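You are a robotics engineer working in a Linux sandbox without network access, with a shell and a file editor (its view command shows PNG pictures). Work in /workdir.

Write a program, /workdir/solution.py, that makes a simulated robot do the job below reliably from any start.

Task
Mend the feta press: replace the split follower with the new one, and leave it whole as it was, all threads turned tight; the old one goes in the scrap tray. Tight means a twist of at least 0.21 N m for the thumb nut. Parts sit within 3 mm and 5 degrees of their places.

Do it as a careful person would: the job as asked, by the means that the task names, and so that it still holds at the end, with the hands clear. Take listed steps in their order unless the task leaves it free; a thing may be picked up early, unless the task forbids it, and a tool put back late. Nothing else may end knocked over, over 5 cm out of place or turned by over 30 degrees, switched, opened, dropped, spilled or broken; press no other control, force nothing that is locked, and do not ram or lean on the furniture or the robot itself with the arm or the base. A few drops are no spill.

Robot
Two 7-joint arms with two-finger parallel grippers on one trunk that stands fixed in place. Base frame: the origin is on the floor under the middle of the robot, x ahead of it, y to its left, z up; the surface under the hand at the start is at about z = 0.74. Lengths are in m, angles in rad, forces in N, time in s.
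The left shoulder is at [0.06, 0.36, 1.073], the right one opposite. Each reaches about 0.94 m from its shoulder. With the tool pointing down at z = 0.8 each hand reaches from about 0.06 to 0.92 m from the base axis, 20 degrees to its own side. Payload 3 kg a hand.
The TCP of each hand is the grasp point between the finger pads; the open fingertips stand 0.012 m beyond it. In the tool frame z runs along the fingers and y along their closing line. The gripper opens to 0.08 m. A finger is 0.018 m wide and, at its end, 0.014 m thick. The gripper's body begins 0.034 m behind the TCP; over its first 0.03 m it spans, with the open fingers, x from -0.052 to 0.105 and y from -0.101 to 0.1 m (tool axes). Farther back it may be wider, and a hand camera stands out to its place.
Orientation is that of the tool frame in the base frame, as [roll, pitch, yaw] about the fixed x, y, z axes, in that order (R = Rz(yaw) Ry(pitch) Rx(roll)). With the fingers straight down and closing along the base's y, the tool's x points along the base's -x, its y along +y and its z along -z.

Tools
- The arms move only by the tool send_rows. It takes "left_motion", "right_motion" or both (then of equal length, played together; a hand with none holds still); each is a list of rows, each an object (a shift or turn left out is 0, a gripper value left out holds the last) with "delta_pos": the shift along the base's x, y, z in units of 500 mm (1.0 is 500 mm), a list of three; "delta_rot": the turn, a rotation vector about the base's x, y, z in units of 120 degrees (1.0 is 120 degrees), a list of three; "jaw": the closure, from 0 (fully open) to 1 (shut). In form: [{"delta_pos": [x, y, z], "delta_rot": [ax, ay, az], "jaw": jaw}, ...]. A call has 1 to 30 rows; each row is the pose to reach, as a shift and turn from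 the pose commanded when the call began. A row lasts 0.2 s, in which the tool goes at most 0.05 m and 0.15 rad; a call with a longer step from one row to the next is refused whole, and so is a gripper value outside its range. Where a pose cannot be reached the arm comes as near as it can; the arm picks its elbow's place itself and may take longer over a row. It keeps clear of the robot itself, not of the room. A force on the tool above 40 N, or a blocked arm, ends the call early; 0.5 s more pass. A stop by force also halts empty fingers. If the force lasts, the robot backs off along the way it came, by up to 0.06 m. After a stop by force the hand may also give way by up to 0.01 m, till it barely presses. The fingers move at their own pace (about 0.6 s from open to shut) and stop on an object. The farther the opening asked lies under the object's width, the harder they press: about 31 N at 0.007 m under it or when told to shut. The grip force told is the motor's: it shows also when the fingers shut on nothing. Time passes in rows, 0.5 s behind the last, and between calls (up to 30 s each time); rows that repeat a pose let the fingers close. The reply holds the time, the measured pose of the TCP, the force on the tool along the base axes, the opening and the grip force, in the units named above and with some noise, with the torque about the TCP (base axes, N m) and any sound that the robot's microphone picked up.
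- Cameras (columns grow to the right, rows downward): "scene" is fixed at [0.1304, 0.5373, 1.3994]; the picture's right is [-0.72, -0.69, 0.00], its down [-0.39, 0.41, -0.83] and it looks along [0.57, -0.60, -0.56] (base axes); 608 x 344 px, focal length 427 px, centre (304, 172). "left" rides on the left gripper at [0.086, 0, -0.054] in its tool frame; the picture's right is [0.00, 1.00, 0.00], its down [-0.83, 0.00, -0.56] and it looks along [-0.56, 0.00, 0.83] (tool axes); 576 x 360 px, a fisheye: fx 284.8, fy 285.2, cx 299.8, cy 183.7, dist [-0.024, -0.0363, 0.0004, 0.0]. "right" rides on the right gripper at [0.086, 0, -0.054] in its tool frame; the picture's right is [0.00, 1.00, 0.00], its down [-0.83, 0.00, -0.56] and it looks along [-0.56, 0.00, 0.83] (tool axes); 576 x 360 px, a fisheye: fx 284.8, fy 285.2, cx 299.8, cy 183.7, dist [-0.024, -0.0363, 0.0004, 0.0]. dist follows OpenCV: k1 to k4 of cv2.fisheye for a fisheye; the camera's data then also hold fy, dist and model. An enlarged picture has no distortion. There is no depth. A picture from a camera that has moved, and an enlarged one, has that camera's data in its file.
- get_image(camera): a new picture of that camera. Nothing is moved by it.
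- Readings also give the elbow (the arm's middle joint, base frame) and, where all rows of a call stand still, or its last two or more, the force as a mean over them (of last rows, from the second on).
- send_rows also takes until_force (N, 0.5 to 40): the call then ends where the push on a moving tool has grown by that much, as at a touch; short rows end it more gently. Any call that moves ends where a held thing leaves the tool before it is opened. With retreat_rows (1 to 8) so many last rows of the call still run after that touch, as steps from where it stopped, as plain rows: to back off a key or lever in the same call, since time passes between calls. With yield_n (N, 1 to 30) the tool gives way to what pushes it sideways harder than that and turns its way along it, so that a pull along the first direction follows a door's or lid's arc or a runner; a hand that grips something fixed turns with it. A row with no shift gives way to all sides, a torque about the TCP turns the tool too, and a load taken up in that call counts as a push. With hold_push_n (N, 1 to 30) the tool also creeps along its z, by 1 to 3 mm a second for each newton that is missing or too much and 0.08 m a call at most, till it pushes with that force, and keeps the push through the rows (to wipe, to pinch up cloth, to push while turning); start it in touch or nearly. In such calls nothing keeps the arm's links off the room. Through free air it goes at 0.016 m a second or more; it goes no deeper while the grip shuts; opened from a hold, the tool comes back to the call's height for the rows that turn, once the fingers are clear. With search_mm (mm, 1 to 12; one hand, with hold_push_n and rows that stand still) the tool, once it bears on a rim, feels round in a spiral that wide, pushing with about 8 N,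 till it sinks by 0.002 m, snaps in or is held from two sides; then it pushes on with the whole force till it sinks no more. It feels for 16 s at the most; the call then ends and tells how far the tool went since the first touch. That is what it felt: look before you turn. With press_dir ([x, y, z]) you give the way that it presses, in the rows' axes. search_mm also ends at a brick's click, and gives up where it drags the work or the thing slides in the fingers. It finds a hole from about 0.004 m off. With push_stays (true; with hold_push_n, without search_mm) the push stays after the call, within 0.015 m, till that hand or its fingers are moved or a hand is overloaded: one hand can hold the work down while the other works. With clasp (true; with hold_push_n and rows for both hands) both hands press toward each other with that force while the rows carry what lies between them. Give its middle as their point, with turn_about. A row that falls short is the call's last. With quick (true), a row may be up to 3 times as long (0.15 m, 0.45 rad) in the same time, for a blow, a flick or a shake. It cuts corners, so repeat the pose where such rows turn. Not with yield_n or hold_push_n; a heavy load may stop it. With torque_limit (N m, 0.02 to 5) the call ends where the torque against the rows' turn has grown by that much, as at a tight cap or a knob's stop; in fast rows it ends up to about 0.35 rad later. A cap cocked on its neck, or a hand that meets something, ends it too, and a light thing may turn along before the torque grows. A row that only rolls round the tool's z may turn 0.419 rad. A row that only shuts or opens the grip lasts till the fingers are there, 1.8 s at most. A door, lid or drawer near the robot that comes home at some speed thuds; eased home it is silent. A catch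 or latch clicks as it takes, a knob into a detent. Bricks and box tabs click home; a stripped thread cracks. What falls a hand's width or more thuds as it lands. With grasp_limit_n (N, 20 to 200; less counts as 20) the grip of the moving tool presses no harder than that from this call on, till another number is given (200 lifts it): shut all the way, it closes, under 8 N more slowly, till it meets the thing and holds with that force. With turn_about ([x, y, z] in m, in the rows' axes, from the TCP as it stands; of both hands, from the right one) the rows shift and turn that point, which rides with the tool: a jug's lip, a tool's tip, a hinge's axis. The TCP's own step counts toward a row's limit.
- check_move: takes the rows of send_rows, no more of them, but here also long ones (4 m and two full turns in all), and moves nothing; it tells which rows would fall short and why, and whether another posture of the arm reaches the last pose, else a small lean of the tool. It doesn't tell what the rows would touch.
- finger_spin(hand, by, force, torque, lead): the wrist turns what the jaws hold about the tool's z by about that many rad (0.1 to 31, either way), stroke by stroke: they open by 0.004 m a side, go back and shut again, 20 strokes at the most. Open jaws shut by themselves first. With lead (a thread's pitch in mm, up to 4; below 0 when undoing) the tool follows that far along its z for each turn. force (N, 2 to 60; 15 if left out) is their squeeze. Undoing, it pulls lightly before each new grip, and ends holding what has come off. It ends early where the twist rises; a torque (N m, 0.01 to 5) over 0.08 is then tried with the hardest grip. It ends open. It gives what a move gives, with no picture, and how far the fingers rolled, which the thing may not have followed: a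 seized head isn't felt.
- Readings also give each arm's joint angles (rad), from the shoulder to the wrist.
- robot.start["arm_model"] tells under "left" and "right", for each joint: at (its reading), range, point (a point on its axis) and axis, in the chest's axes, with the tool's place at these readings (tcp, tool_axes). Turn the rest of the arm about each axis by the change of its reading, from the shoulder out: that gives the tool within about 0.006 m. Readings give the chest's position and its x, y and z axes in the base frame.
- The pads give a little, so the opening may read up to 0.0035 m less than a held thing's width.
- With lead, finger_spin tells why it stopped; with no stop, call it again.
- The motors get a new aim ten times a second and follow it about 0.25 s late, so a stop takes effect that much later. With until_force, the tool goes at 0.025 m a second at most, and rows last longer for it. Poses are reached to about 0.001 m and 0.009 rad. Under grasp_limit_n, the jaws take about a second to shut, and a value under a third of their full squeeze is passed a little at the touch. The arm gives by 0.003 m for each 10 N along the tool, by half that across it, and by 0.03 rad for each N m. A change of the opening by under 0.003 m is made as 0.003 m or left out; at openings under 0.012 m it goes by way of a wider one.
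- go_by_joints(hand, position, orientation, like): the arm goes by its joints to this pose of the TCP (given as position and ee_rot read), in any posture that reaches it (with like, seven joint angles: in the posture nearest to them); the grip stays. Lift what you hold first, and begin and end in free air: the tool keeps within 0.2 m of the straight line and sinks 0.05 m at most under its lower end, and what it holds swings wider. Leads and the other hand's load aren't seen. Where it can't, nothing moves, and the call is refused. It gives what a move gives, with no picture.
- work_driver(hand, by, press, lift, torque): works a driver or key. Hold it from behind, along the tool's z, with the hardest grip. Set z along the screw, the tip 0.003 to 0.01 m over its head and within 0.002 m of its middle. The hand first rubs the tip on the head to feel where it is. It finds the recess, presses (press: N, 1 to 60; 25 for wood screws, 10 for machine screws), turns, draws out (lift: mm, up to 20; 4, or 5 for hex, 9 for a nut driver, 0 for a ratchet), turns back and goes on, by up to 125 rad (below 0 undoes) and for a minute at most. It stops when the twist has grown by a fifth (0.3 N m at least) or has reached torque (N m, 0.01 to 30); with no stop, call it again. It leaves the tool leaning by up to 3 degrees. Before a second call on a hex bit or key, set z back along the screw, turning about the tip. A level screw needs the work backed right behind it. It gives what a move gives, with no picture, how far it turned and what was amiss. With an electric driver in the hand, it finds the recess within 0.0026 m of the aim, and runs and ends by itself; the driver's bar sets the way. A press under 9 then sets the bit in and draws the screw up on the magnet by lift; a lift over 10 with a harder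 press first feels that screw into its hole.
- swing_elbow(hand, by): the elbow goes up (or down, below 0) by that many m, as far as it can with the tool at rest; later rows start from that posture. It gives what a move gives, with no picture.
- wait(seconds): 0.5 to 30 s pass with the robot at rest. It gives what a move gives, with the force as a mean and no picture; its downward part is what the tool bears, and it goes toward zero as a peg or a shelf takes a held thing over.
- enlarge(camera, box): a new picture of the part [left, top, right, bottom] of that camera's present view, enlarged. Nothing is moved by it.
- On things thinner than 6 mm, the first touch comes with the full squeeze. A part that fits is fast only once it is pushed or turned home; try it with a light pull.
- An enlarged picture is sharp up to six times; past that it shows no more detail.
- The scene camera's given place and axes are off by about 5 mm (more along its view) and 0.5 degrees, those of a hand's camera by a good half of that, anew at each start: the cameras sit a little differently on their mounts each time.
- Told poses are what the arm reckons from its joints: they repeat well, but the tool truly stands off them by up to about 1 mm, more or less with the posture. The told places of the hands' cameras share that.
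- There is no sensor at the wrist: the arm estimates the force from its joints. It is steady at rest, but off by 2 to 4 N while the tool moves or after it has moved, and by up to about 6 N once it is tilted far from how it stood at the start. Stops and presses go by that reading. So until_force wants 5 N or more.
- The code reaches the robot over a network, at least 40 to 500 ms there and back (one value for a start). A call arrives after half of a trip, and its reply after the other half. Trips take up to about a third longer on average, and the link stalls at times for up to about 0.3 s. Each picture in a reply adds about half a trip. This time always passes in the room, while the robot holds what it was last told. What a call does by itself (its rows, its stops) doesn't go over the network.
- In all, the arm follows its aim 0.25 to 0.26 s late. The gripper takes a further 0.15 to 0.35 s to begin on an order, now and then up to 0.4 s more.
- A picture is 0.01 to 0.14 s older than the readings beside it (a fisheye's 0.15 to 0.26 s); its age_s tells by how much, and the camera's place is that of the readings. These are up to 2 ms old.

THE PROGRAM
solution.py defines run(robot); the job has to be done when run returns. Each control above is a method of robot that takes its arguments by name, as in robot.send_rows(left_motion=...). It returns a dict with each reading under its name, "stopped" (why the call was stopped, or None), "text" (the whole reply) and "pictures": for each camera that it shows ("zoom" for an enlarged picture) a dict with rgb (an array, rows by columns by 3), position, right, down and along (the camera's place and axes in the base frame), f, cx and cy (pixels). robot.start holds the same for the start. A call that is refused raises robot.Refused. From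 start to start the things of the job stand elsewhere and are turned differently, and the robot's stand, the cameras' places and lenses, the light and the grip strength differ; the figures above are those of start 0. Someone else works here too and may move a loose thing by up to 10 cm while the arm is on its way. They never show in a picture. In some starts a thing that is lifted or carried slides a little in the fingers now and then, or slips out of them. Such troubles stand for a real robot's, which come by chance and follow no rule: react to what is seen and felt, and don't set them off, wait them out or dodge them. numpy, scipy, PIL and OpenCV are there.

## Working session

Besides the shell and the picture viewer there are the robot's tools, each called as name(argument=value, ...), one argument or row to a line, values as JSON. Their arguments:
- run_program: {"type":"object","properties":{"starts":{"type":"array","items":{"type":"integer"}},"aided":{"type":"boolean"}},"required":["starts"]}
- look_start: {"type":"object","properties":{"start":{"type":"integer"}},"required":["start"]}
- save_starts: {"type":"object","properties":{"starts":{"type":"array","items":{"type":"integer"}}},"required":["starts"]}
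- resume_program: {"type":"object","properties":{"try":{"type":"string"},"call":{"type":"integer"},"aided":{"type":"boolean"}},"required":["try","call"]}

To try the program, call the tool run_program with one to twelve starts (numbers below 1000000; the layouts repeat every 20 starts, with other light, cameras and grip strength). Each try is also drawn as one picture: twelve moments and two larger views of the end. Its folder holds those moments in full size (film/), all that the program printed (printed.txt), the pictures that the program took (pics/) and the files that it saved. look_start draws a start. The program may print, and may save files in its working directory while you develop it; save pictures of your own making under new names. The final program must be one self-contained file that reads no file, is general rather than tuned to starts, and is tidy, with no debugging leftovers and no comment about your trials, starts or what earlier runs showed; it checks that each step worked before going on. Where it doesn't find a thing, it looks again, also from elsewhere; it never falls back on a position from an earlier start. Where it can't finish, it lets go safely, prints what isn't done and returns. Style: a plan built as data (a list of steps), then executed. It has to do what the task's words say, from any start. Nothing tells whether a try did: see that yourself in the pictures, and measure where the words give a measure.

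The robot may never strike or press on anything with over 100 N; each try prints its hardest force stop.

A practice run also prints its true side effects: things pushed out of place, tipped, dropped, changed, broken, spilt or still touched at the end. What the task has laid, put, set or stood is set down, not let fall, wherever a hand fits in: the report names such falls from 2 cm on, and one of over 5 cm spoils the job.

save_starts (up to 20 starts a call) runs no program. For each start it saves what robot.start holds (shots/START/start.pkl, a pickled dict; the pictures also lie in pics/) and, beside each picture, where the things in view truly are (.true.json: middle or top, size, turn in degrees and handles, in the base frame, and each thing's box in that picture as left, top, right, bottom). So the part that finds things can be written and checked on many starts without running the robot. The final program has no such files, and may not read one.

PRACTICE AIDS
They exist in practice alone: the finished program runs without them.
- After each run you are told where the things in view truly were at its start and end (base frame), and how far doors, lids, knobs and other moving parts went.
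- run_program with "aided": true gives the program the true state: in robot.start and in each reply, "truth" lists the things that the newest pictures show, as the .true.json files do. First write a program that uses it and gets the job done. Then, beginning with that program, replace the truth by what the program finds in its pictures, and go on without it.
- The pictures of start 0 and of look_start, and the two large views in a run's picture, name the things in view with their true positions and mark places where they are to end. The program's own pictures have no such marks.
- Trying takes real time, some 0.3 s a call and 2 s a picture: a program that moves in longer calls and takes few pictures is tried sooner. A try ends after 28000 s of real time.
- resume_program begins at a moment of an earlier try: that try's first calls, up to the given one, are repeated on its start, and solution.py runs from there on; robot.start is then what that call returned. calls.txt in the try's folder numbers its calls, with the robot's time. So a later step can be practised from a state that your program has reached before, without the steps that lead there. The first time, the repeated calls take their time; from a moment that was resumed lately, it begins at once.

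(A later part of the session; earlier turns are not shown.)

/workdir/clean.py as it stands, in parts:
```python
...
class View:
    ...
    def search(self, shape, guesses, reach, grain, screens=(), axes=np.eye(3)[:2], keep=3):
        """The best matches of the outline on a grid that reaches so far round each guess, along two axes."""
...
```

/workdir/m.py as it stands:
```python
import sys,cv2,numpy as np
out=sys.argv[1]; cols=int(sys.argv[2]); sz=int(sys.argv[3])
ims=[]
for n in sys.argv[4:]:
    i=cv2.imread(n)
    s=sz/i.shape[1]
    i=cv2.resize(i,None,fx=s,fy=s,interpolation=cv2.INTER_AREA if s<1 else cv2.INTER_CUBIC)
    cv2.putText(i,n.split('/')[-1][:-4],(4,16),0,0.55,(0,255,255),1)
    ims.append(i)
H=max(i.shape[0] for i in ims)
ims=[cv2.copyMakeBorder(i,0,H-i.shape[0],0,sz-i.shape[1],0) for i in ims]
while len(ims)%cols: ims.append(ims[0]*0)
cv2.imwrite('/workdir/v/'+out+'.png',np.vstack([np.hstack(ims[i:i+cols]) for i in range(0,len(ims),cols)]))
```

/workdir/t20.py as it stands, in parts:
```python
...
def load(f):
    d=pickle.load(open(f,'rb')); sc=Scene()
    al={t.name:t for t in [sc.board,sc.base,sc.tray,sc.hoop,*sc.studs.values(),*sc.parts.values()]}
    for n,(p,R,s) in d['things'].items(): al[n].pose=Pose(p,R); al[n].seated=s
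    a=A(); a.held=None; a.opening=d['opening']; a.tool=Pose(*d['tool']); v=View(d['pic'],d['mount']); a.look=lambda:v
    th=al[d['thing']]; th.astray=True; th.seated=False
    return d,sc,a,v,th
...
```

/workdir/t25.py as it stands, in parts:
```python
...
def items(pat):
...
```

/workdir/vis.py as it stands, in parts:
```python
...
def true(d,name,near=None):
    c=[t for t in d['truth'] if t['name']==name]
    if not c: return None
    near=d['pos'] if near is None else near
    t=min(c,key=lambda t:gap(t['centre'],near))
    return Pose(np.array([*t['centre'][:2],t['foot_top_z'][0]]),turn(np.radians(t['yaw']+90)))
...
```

View /workdir/v/a.png

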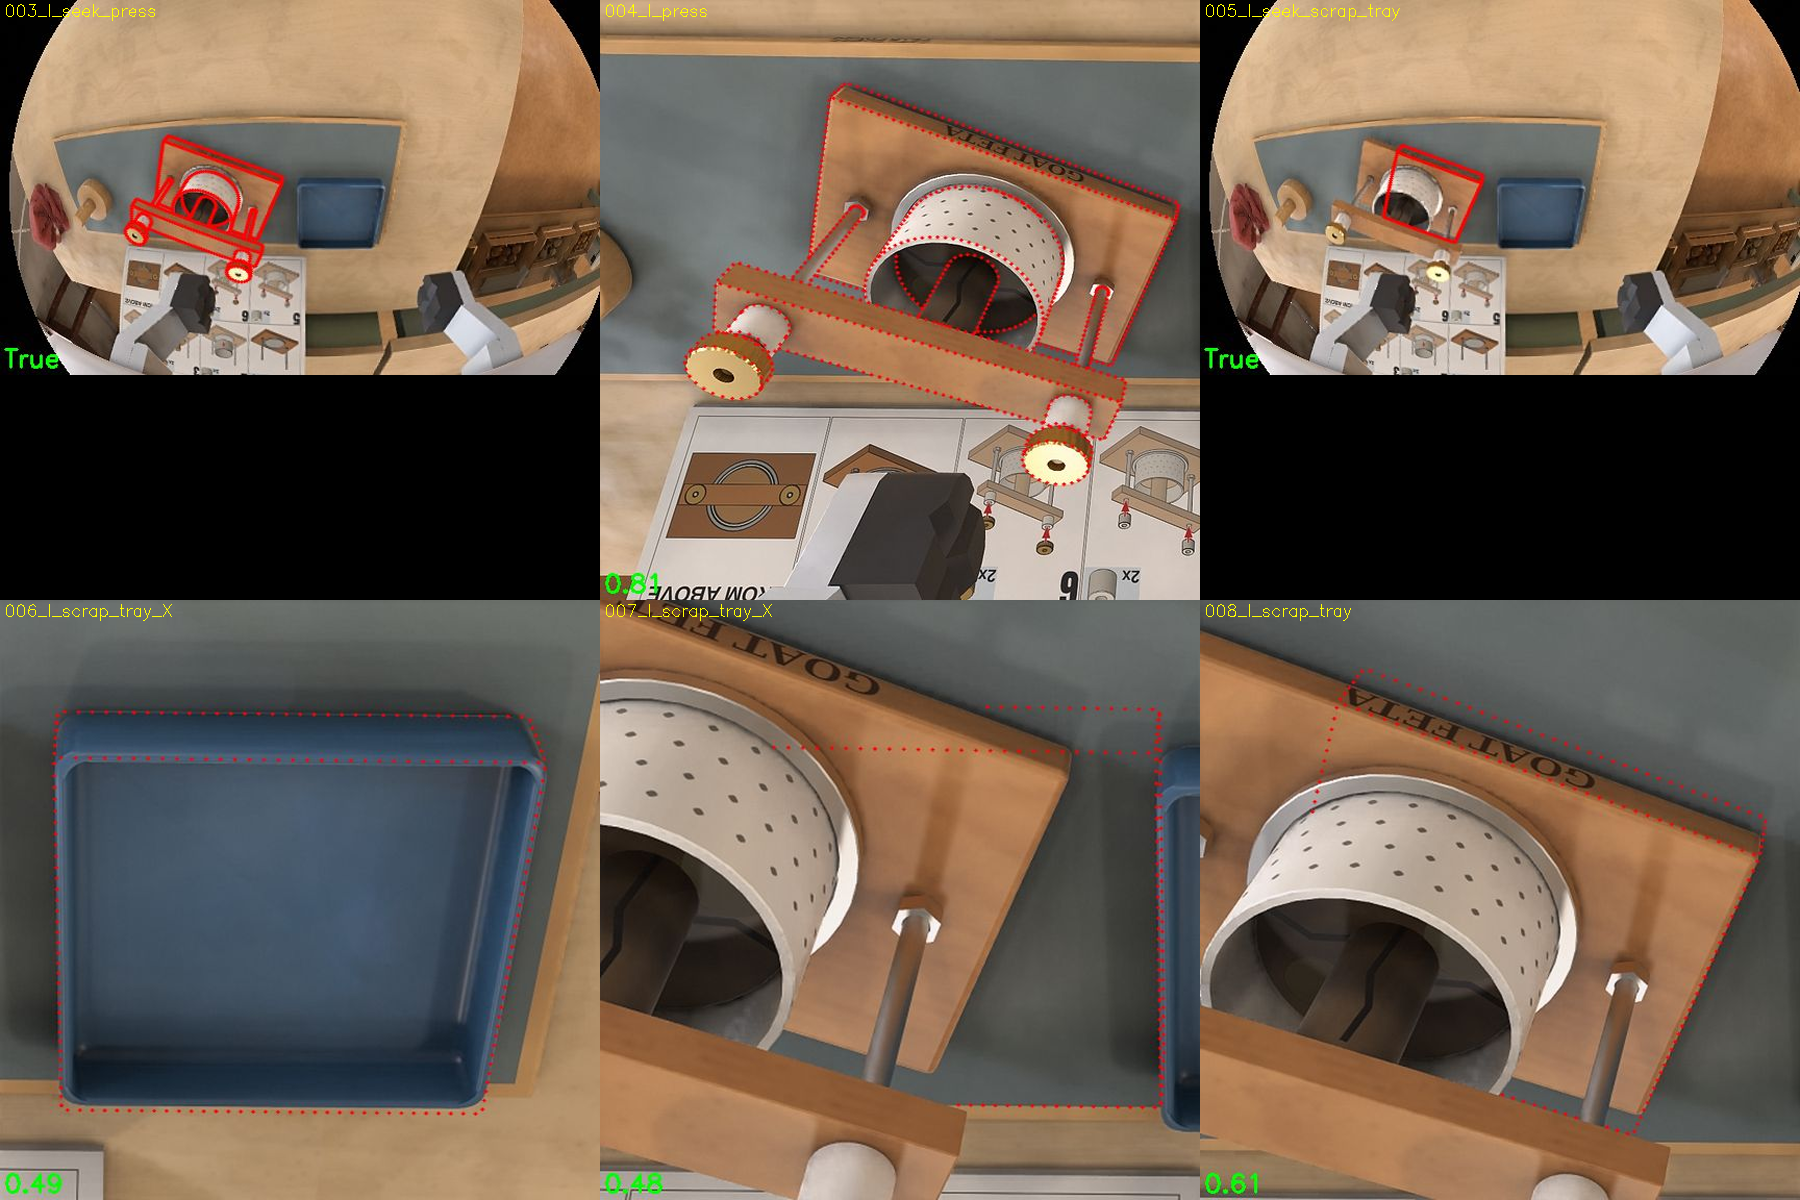

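```bash
cd /workdir && cat > t33.py <<'E'
import glob,re,collections,numpy as np
S=collections.defaultdict(list)
for f in sorted(glob.glob('runs/01[6-9]*/log.txt')+glob.glob('runs/024*/log.txt')):
    step='';dirty=False
    for l in open(f):
        if ' STEP ' in l: step=l.split('STEP')[1].split()[0]
        m=re.search(r'GAUGE (\d+)_._(\w+) (OK|FAIL) ([\d.]+)/([\d.]+)',l)
        if m and step!='recover':
            S[(step,m[2].replace('left_','').replace('right_',''),'grip' in l)].append((float(m[4]),float(m[5]),f.split('/')[1]+'/'+m[1]))
for k,v in sorted(S.items()):
    a=np.array([x[0] for x in v]); print(k,len(a),'p5 %.2f med %.2f'%(np.percentile(a,5),np.median(a)),'<.56:',[(x[0],x[2].replace('_start','.')) for x in sorted(v) if x[0]<.56][-7:], (a<.5).sum())
E
python3 t33.py; python3 - <<'E'
import json,glob,collections
c=collections.Counter()
for f in glob.glob('/workdir/shots/*/pics/*.true.json')+glob.glob('/workdir/shots/*/*.true.json'):
    d=json.load(open(f)); d=d if isinstance(d,list) else d.get('things',d)
    for t in d:
        if t['name'] in('scrap tray','press board'): c[(t['name'],str(t.get('size')))]+=1
print(c)
E
```

```text
('calibrate', 'nut', False) 857 p5 0.70 med 0.79 <.56: [] 0
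('calibrate', 'press', False) 116 p5 0.71 med 0.78 <.56: [] 0
('centre', 'hoop', False) 86 p5 0.93 med 0.97 <.56: [(0.46, '018.59/093'), (0.49, '017.110/155')] 2
('centre', 'new_follower', False) 142 p5 0.62 med 0.72 <.56: [(0.53, '017.110/172'), (0.55, '024.141/130')] 0
('centre', 'stud', False) 190 p5 0.68 med 0.75 <.56: [] 0
('put_on', 'crossbar', False) 131 p5 0.83 med 0.92 <.56: [(0.14, '017.111/109'), (0.15, '018.48/091'), (0.16, '018.46/099'), (0.17, '018.44/100')] 4
('put_on', 'crossbar', True) 82 p5 0.84 med 0.89 <.56: [] 0
('put_on', 'hoop', False) 45 p5 0.48 med 0.95 <.56: [(0.42, '016.100/113'), (0.43, '016.100/116'), (0.43, '016.100/110')] 3
('put_on', 'new_follower', False) 154 p5 0.70 med 0.83 <.56: [(0.1, '024.135/137'), (0.14, '017.118/143')] 2
('put_on', 'new_follower', True) 87 p5 0.73 med 0.79 <.56: [] 0
('put_on', 'nut', False) 14 p5 0.76 med 0.80 <.56: [] 0
('put_on', 'nut', True) 9 p5 0.71 med 0.73 <.56: [] 0
('put_on', 'press', False) 7 p5 0.73 med 0.83 <.56: [] 0
('put_on', 'spacer', False) 218 p5 0.81 med 0.91 <.56: [(0.04, '018.49/101'), (0.09, '024.145/177')] 2
('put_on', 'spacer', True) 143 p5 0.73 med 0.83 <.56: [(0.49, '024.135/176')] 1
('put_on', 'stud', False) 143 p5 0.69 med 0.79 <.56: [] 0
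('run_down', 'nut', False) 915 p5 0.75 med 0.78 <.56: [(0.09, '019.129/163')] 1
('run_down', 'nut', True) 151 p5 0.69 med 0.72 <.56: [] 0
('run_down', 'stud', False) 67 p5 0.70 med 0.78 <.56: [] 0
('scrap', 'press', False) 3 p5 0.67 med 0.69 <.56: [] 0
('scrap', 'scrap_tray', False) 99 p5 0.62 med 0.79 <.56: [] 0
('scrap', 'split_follower', False) 170 p5 0.57 med 0.70 <.56: [(0.46, '024.145/101'), (0.48, '024.145/106'), (0.48, '018.45/080'), (0.52, '024.145/099'), (0.52, '024.144/113'), (0.54, '024.145/111')] 3
('scrap', 'split_follower', True) 95 p5 0.78 med 0.82 <.56: [] 0
('survey', 'board', False) 58 p5 0.61 med 0.68 <.56: [] 0
('survey', 'new_follower', False) 58 p5 0.79 med 0.84 <.56: [] 0
('survey', 'press', False) 58 p5 0.62 med 0.74 <.56: [] 0
('survey', 'scrap_tray', False) 62 p5 0.49 med 0.66 <.56: [(0.48, '024.138/007'), (0.48, '024.141/006'), (0.49, '024.138/006'), (0.53, '018.58/006'), (0.54, '024.140/006'), (0.55, '017.110/006'), (0.55, '016.107/006')] 4
('take_off', 'crossbar', False) 167 p5 0.76 med 0.84 <.56: [] 0
('take_off', 'crossbar', True) 77 p5 0.81 med 0.90 <.56: [] 0
('take_off', 'nut', False) 1724 p5 0.75 med 0.78 <.56: [] 0
('take_off', 'nut', True) 192 p5 0.67 med 0.72 <.56: [(0.32, '016.108/058'), (0.36, '016.108/057')] 2
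('take_off', 'press', False) 3 p5 0.54 med 0.59 <.56: [(0.53, '017.112/082')] 0
('take_off', 'spacer', False) 337 p5 0.62 med 0.85 <.56: [(0.33, '024.137/117'), (0.33, '024.137/111'), (0.34, '024.140/132'), (0.41, '024.137/109'), (0.5, '017.112/080'), (0.54, '024.142/091'), (0.55, '017.115/077')] 10
('take_off', 'spacer', True) 185 p5 0.49 med 0.82 <.56: [(0.47, '024.140/138'), (0.48, '024.141/090'), (0.49, '018.44/062'), (0.49, '024.136/101'), (0.5, '017.112/087'), (0.5, '024.135/097'), (0.52, '017.110/101')] 10
('tighten', 'nut', False) 322 p5 0.74 med 0.77 <.56: [] 0
Counter({('scrap tray', '[0.14, 0.14, 0.025]'): 57, ('press board', '[0.7, 0.26, 0.009]'): 57})
```

```bash
cd /workdir && python3 m.py a 4 450 runs/024_start141/090*.jpg runs/024_start141/089*.jpg runs/024_start136/101*.jpg runs/024_start135/097*.jpg runs/024_start135/176*.jpg runs/024_start145/101*.jpg runs/024_start145/106*.jpg runs/018_start45/080*.jpg runs/024_start141/006*.jpg runs/024_start141/009*.jpg runs/024_start140/006*.jpg runs/024_start142/091*.jpg; grep -B8 -A8 "090_l_left_spacer" runs/024_start141/log.txt | cut -c1-180
```

```text
 527.0  GAUGE 087_l_left_spacer OK 0.90/0.81 w0.03 [550.7, 212.8, 882.8] d [1.8, 1.3, 7.8] yaw 1.1 tilt 5.0  TRUE d[1.6, 0.9, -0.3] tilt 5
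 529.6   #333 l n9  [550.3, 211.5, 898.7] y0.00 e [-0.2, 0.1, -0.0] F [0.5, 0.6, -0.2] Tz 0.07 w42.2 j7 0.37 
 529.6  GAUGE 088_l_left_spacer OK 0.79/0.63 w0.04 [550.9, 212.6, 882.6] d [0.2, -0.1, -0.2] yaw 1.1 tilt 4.5  TRUE d[1.8, 0.9, -0.5] tilt 5
 530.8   #335 l n2  [550.3, 211.4, 898.9] y0.00 e [-0.4, -0.0, 0.4] F [0.5, 0.7, -0.1] Tz 0.08 w42.2 j7 0.37 
 532.5   #336 l n0 o0 [550.3, 211.4, 898.8] y0.00 e [-0.4, -0.0, 0.3] F [0.2, 0.7, -0.1] Tz 0.07 w21.4 j7 0.37 
 534.5   #337 l n7  [550.7, 211.4, 931.2] y0.00 e [0.0, -0.0, 0.2] F [1.8, 0.2, 1.3] Tz -0.04 w21.4 j7 0.34 
 535.7   #338 l n3  [550.6, 211.6, 946.0] y0.00 e [-0.1, 0.2, 0.0] F [0.7, -0.3, 0.9] Tz 0.0 w21.4 j7 0.32 
 535.7  GAUGE 089_l_left_spacer FAIL 0.31/0.16 w0.04 [550.1, 213.5, 930.7] d [-1.1, 0.6, 0.9] yaw 1.2 tilt 4.7 grip [0.5, 1.9, 15.3] TRUE d[1.4, 0.7, -0.4] tilt 2
 535.7  GAUGE 090_l_left_spacer FAIL 0.48/0.32 w0.04 [551.7, 214.0, 929.9] d [0.5, 1.2, 0.1] yaw 1.1 tilt 4.3 grip [-1.1, 2.5, 16.1] TRUE d[2.8, 1.3, -1.2] tilt 2
 537.4 TROUBLE Trouble('the left spacer is not in the hand as it should be') 
 537.4 STEP recover
 539.6   #343 l n2  [550.4, 211.6, 958.8] y0.00 e [-0.3, 0.2, -0.2] F [0.0, 0.1, 2.6] Tz 0.01 w21.4 j7 0.31 
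 541.3   #344 l n6  [414.4, 301.2, 958.6] y-0.00 e [-0.3, 0.1, -0.4] F [1.2, -0.3, 0.8] Tz 0.05 w21.4 j7 -0.08 
 543.1   #345 l n6  [414.1, 301.9, 786.4] y-0.00 e [-0.6, 0.8, 0.1] F [-0.7, 0.7, 1.0] Tz 0.11 w21.4 j7 -0.09 
 543.1  GAUGE 091_l_left_spacer FAIL 0.35/0.16 w0.04 [414.2, 302.2, 770.9] d [-0.3, 0.4, 0.8] yaw 0.9 tilt 0.2 grip [-0.2, 1.6, 15.4] TRUE d[1.2, 1.2, -1.1] tilt 6
 543.1  GAUGE 092_l_left_spacer FAIL 0.44/0.26 w0.04 [432.5, 301.8, 762.1] d [17.9, -0.1, -8.0] yaw 1.5 tilt 6.0 grip [-18.5, 2.0, 24.1] TRUE d[18.4, 0.8, -10.0] tilt 6
 545.5   #348 l n6  [414.4, 301.0, 764.1] y-0.00 e [-0.3, -0.1, -0.2] F [0.1, 0.0, 1.3] Tz 0.09 w21.4 j7 -0.09 
```

View /workdir/v/a.png

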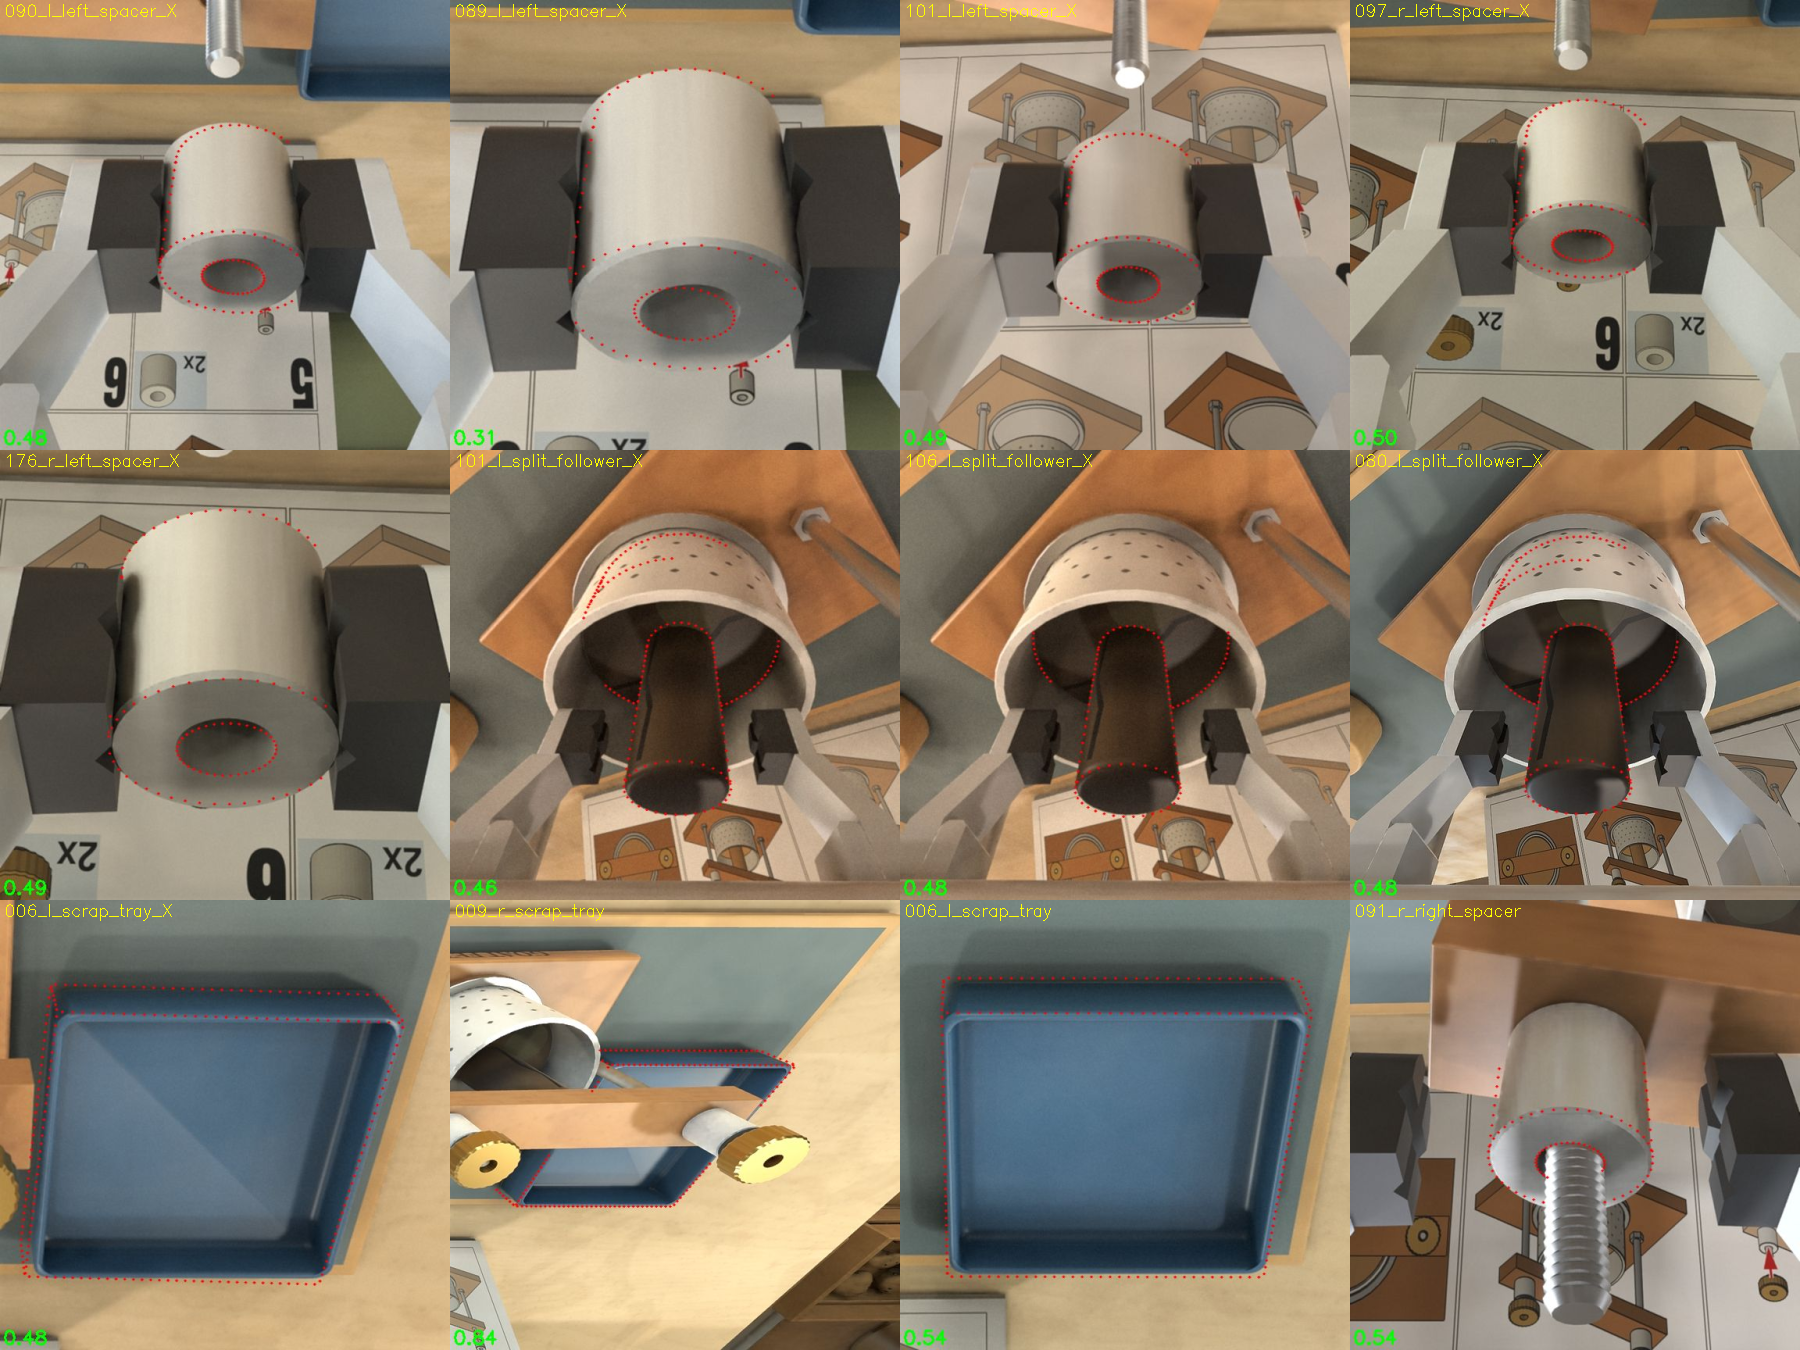

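```bash
cd /workdir && ls runs/024_start141/pics | head -20; ls runs/024_start141/*.pkl | head -30; cat runs/024_start141/pics/$(ls runs/024_start141/pics | grep zoom | grep json | head -1) | head -50; cat t25.py | head -40
```

```text
000_left.json
000_left.png
000_right.json
000_right.png
000_scene.json
000_scene.png
003_left.json
003_left.png
004_zoom.json
004_zoom.png
006_left.json
006_left.png
007_zoom.json
007_zoom.png
009_left.json
009_left.png
010_zoom.json
010_zoom.png
011_zoom.json
011_zoom.png
runs/024_start141/001_l_seek_board.pkl
runs/024_start141/003_l_seek_press.pkl
runs/024_start141/005_l_seek_scrap_tray.pkl
runs/024_start141/006_l_scrap_tray.pkl
runs/024_start141/007_l_scrap_tray.pkl
runs/024_start141/008_r_seek_scrap_tray.pkl
runs/024_start141/010_r_seek_new_follower.pkl
runs/024_start141/066_l_right_nut.pkl
runs/024_start141/067_l_seek_right_nut.pkl
runs/024_start141/074_r_seek_right_nut.pkl
runs/024_start141/084_l_right_spacer.pkl
runs/024_start141/089_l_left_spacer.pkl
runs/024_start141/090_l_left_spacer.pkl
runs/024_start141/091_l_left_spacer.pkl
runs/024_start141/092_l_left_spacer.pkl
runs/024_start141/130_l_new_follower.pkl
runs/024_start141/134_l_crossbar.pkl
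runs/024_start141/135_l_seek_crossbar.pkl
runs/024_start141/137_l_crossbar.pkl
runs/024_start141/138_l_seek_crossbar.pkl
runs/024_start141/140_l_crossbar.pkl
runs/024_start141/141_l_crossbar.pkl
runs/024_start141/142_l_crossbar.pkl
runs/024_start141/143_l_seek_crossbar.pkl
runs/024_start141/145_l_crossbar.pkl
runs/024_start141/146_l_crossbar.pkl
runs/024_start141/147_l_crossbar.pkl
runs/024_start141/148_l_crossbar.pkl
runs/024_start141/149_l_crossbar.pkl
runs/024_start141/150_l_seek_crossbar.pkl
{"position": [0.3649, 0.2004, 1.1533], "right": [-0.0015, 1.0, -0.0001], "down": [0.8274, 0.0013, 0.5616], "along": [0.5616, 0.0007, -0.8274], "f": 134.3, "cx": 287.8, "cy": 287.8, "age_s": 0.194}import re,glob,ast,json,pickle,sys,numpy as np
from PIL import Image
from clean import *
def items(pat):
    out=[]
    for D in sorted(glob.glob(pat)):
        L=open(D+'/log.txt').read().split('\n'); Z=sorted(glob.glob(D+'/pics/*_zoom.json'),key=lambda f:int(f.split('/')[-1].split('_')[0]))
        G=[l for l in L if ' GAUGE ' in l]
        if len(G)!=len(Z): print('skip',D,len(G),len(Z)); continue
        k=0; mount={}; step=''; base=None
        for l in L:
            if 'STEP' in l: step=l.split('STEP')[1].strip(); base=None
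            m=re.search(r'MOUNT (\w+) (\[.*?\])',l)
            if m: mount[m[1][0]]=np.array(ast.literal_eval(m[2]))/1000
            m=re.search(r'BASE (\[.*?\]) yaw (\S+) ?(?:TRUE d(\[.*?\]))?',l)
            if m: base=(np.array(ast.literal_eval(m[1]))/1000,float(m[2]),np.array(ast.literal_eval(m[3]))/1000 if m[3] else None)
            if ' GAUGE ' not in l: continue
            z=Z[k]; k+=1
            m=re.search(r'GAUGE (\d+)_(\w)_(\w+) (OK|FAIL) .*?(\[.*?\]) d (\[.*?\])(?:.*TRUE d(\[.*?\]))?',l)
            if not m or m[2] not in mount: continue
            p=np.array(ast.literal_eval(m[5]))/1000
            out.append(dict(run=D,n=m[1],hand=m[2],name=m[3],ok=m[4]=='OK',p=p,guess=p-np.array(ast.literal_eval(m[6]))/1000,true=p-np.array(ast.literal_eval(m[7]))/1000 if m[7] else None,step=step,base=base,z=z,mount=mount[m[2]],t=float(l.split()[0])))
    return out
def view(it):
    pic=json.load(open(it['z'])); pic['rgb']=np.array(Image.open(it['z'][:-4]+'png').convert('RGB')); return View(pic,it['mount'])
def fit(v,shape,guess,reach,screens=(),freedom=FLAT):
    grain=min(0.7*shape.step,2*MM)
    likely=v.search(shape,[guess],reach,grain,screens,keep=2)
    return max([v.refine(shape,p,freedom,2*grain,screens) for p in likely],key=Fit.score)
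if __name__=='__main__':
    I=[i for i in items('runs/01[78]*') if i['name']=='hoop']
    print(len(I))
    V=[view(i) for i in I]
    for name,sh in [('old',HOOP.shape),('ring',Shape([cylinder(47.9,8,60,wall=3.3)],[(0,0,60,44.6)])),('ring59',Shape([cylinder(47.9,8,59,wall=3.3)],[(0,0,59,44.6)])),('44',Shape([cylinder(47.9,8,60,wall=3.3)],[(0,0,60,44.0)])),('45',Shape([cylinder(47.9,8,60,wall=3.3)],[(0,0,60,45.2)]))]:
        E=[];S=[];E2=[]
        for i,v in zip(I,V):
            f=fit(v,sh,Pose(i['guess']),0.025); S.append((f.support,f.all_round))
            if i['true'] is not None:
                if i['base'] and 'centre' in i['step']: E.append((f.pose.p-i['true']-i['base'][2])[:2])
                else: E2.append((f.pose.p-i['true'])[:2])
```

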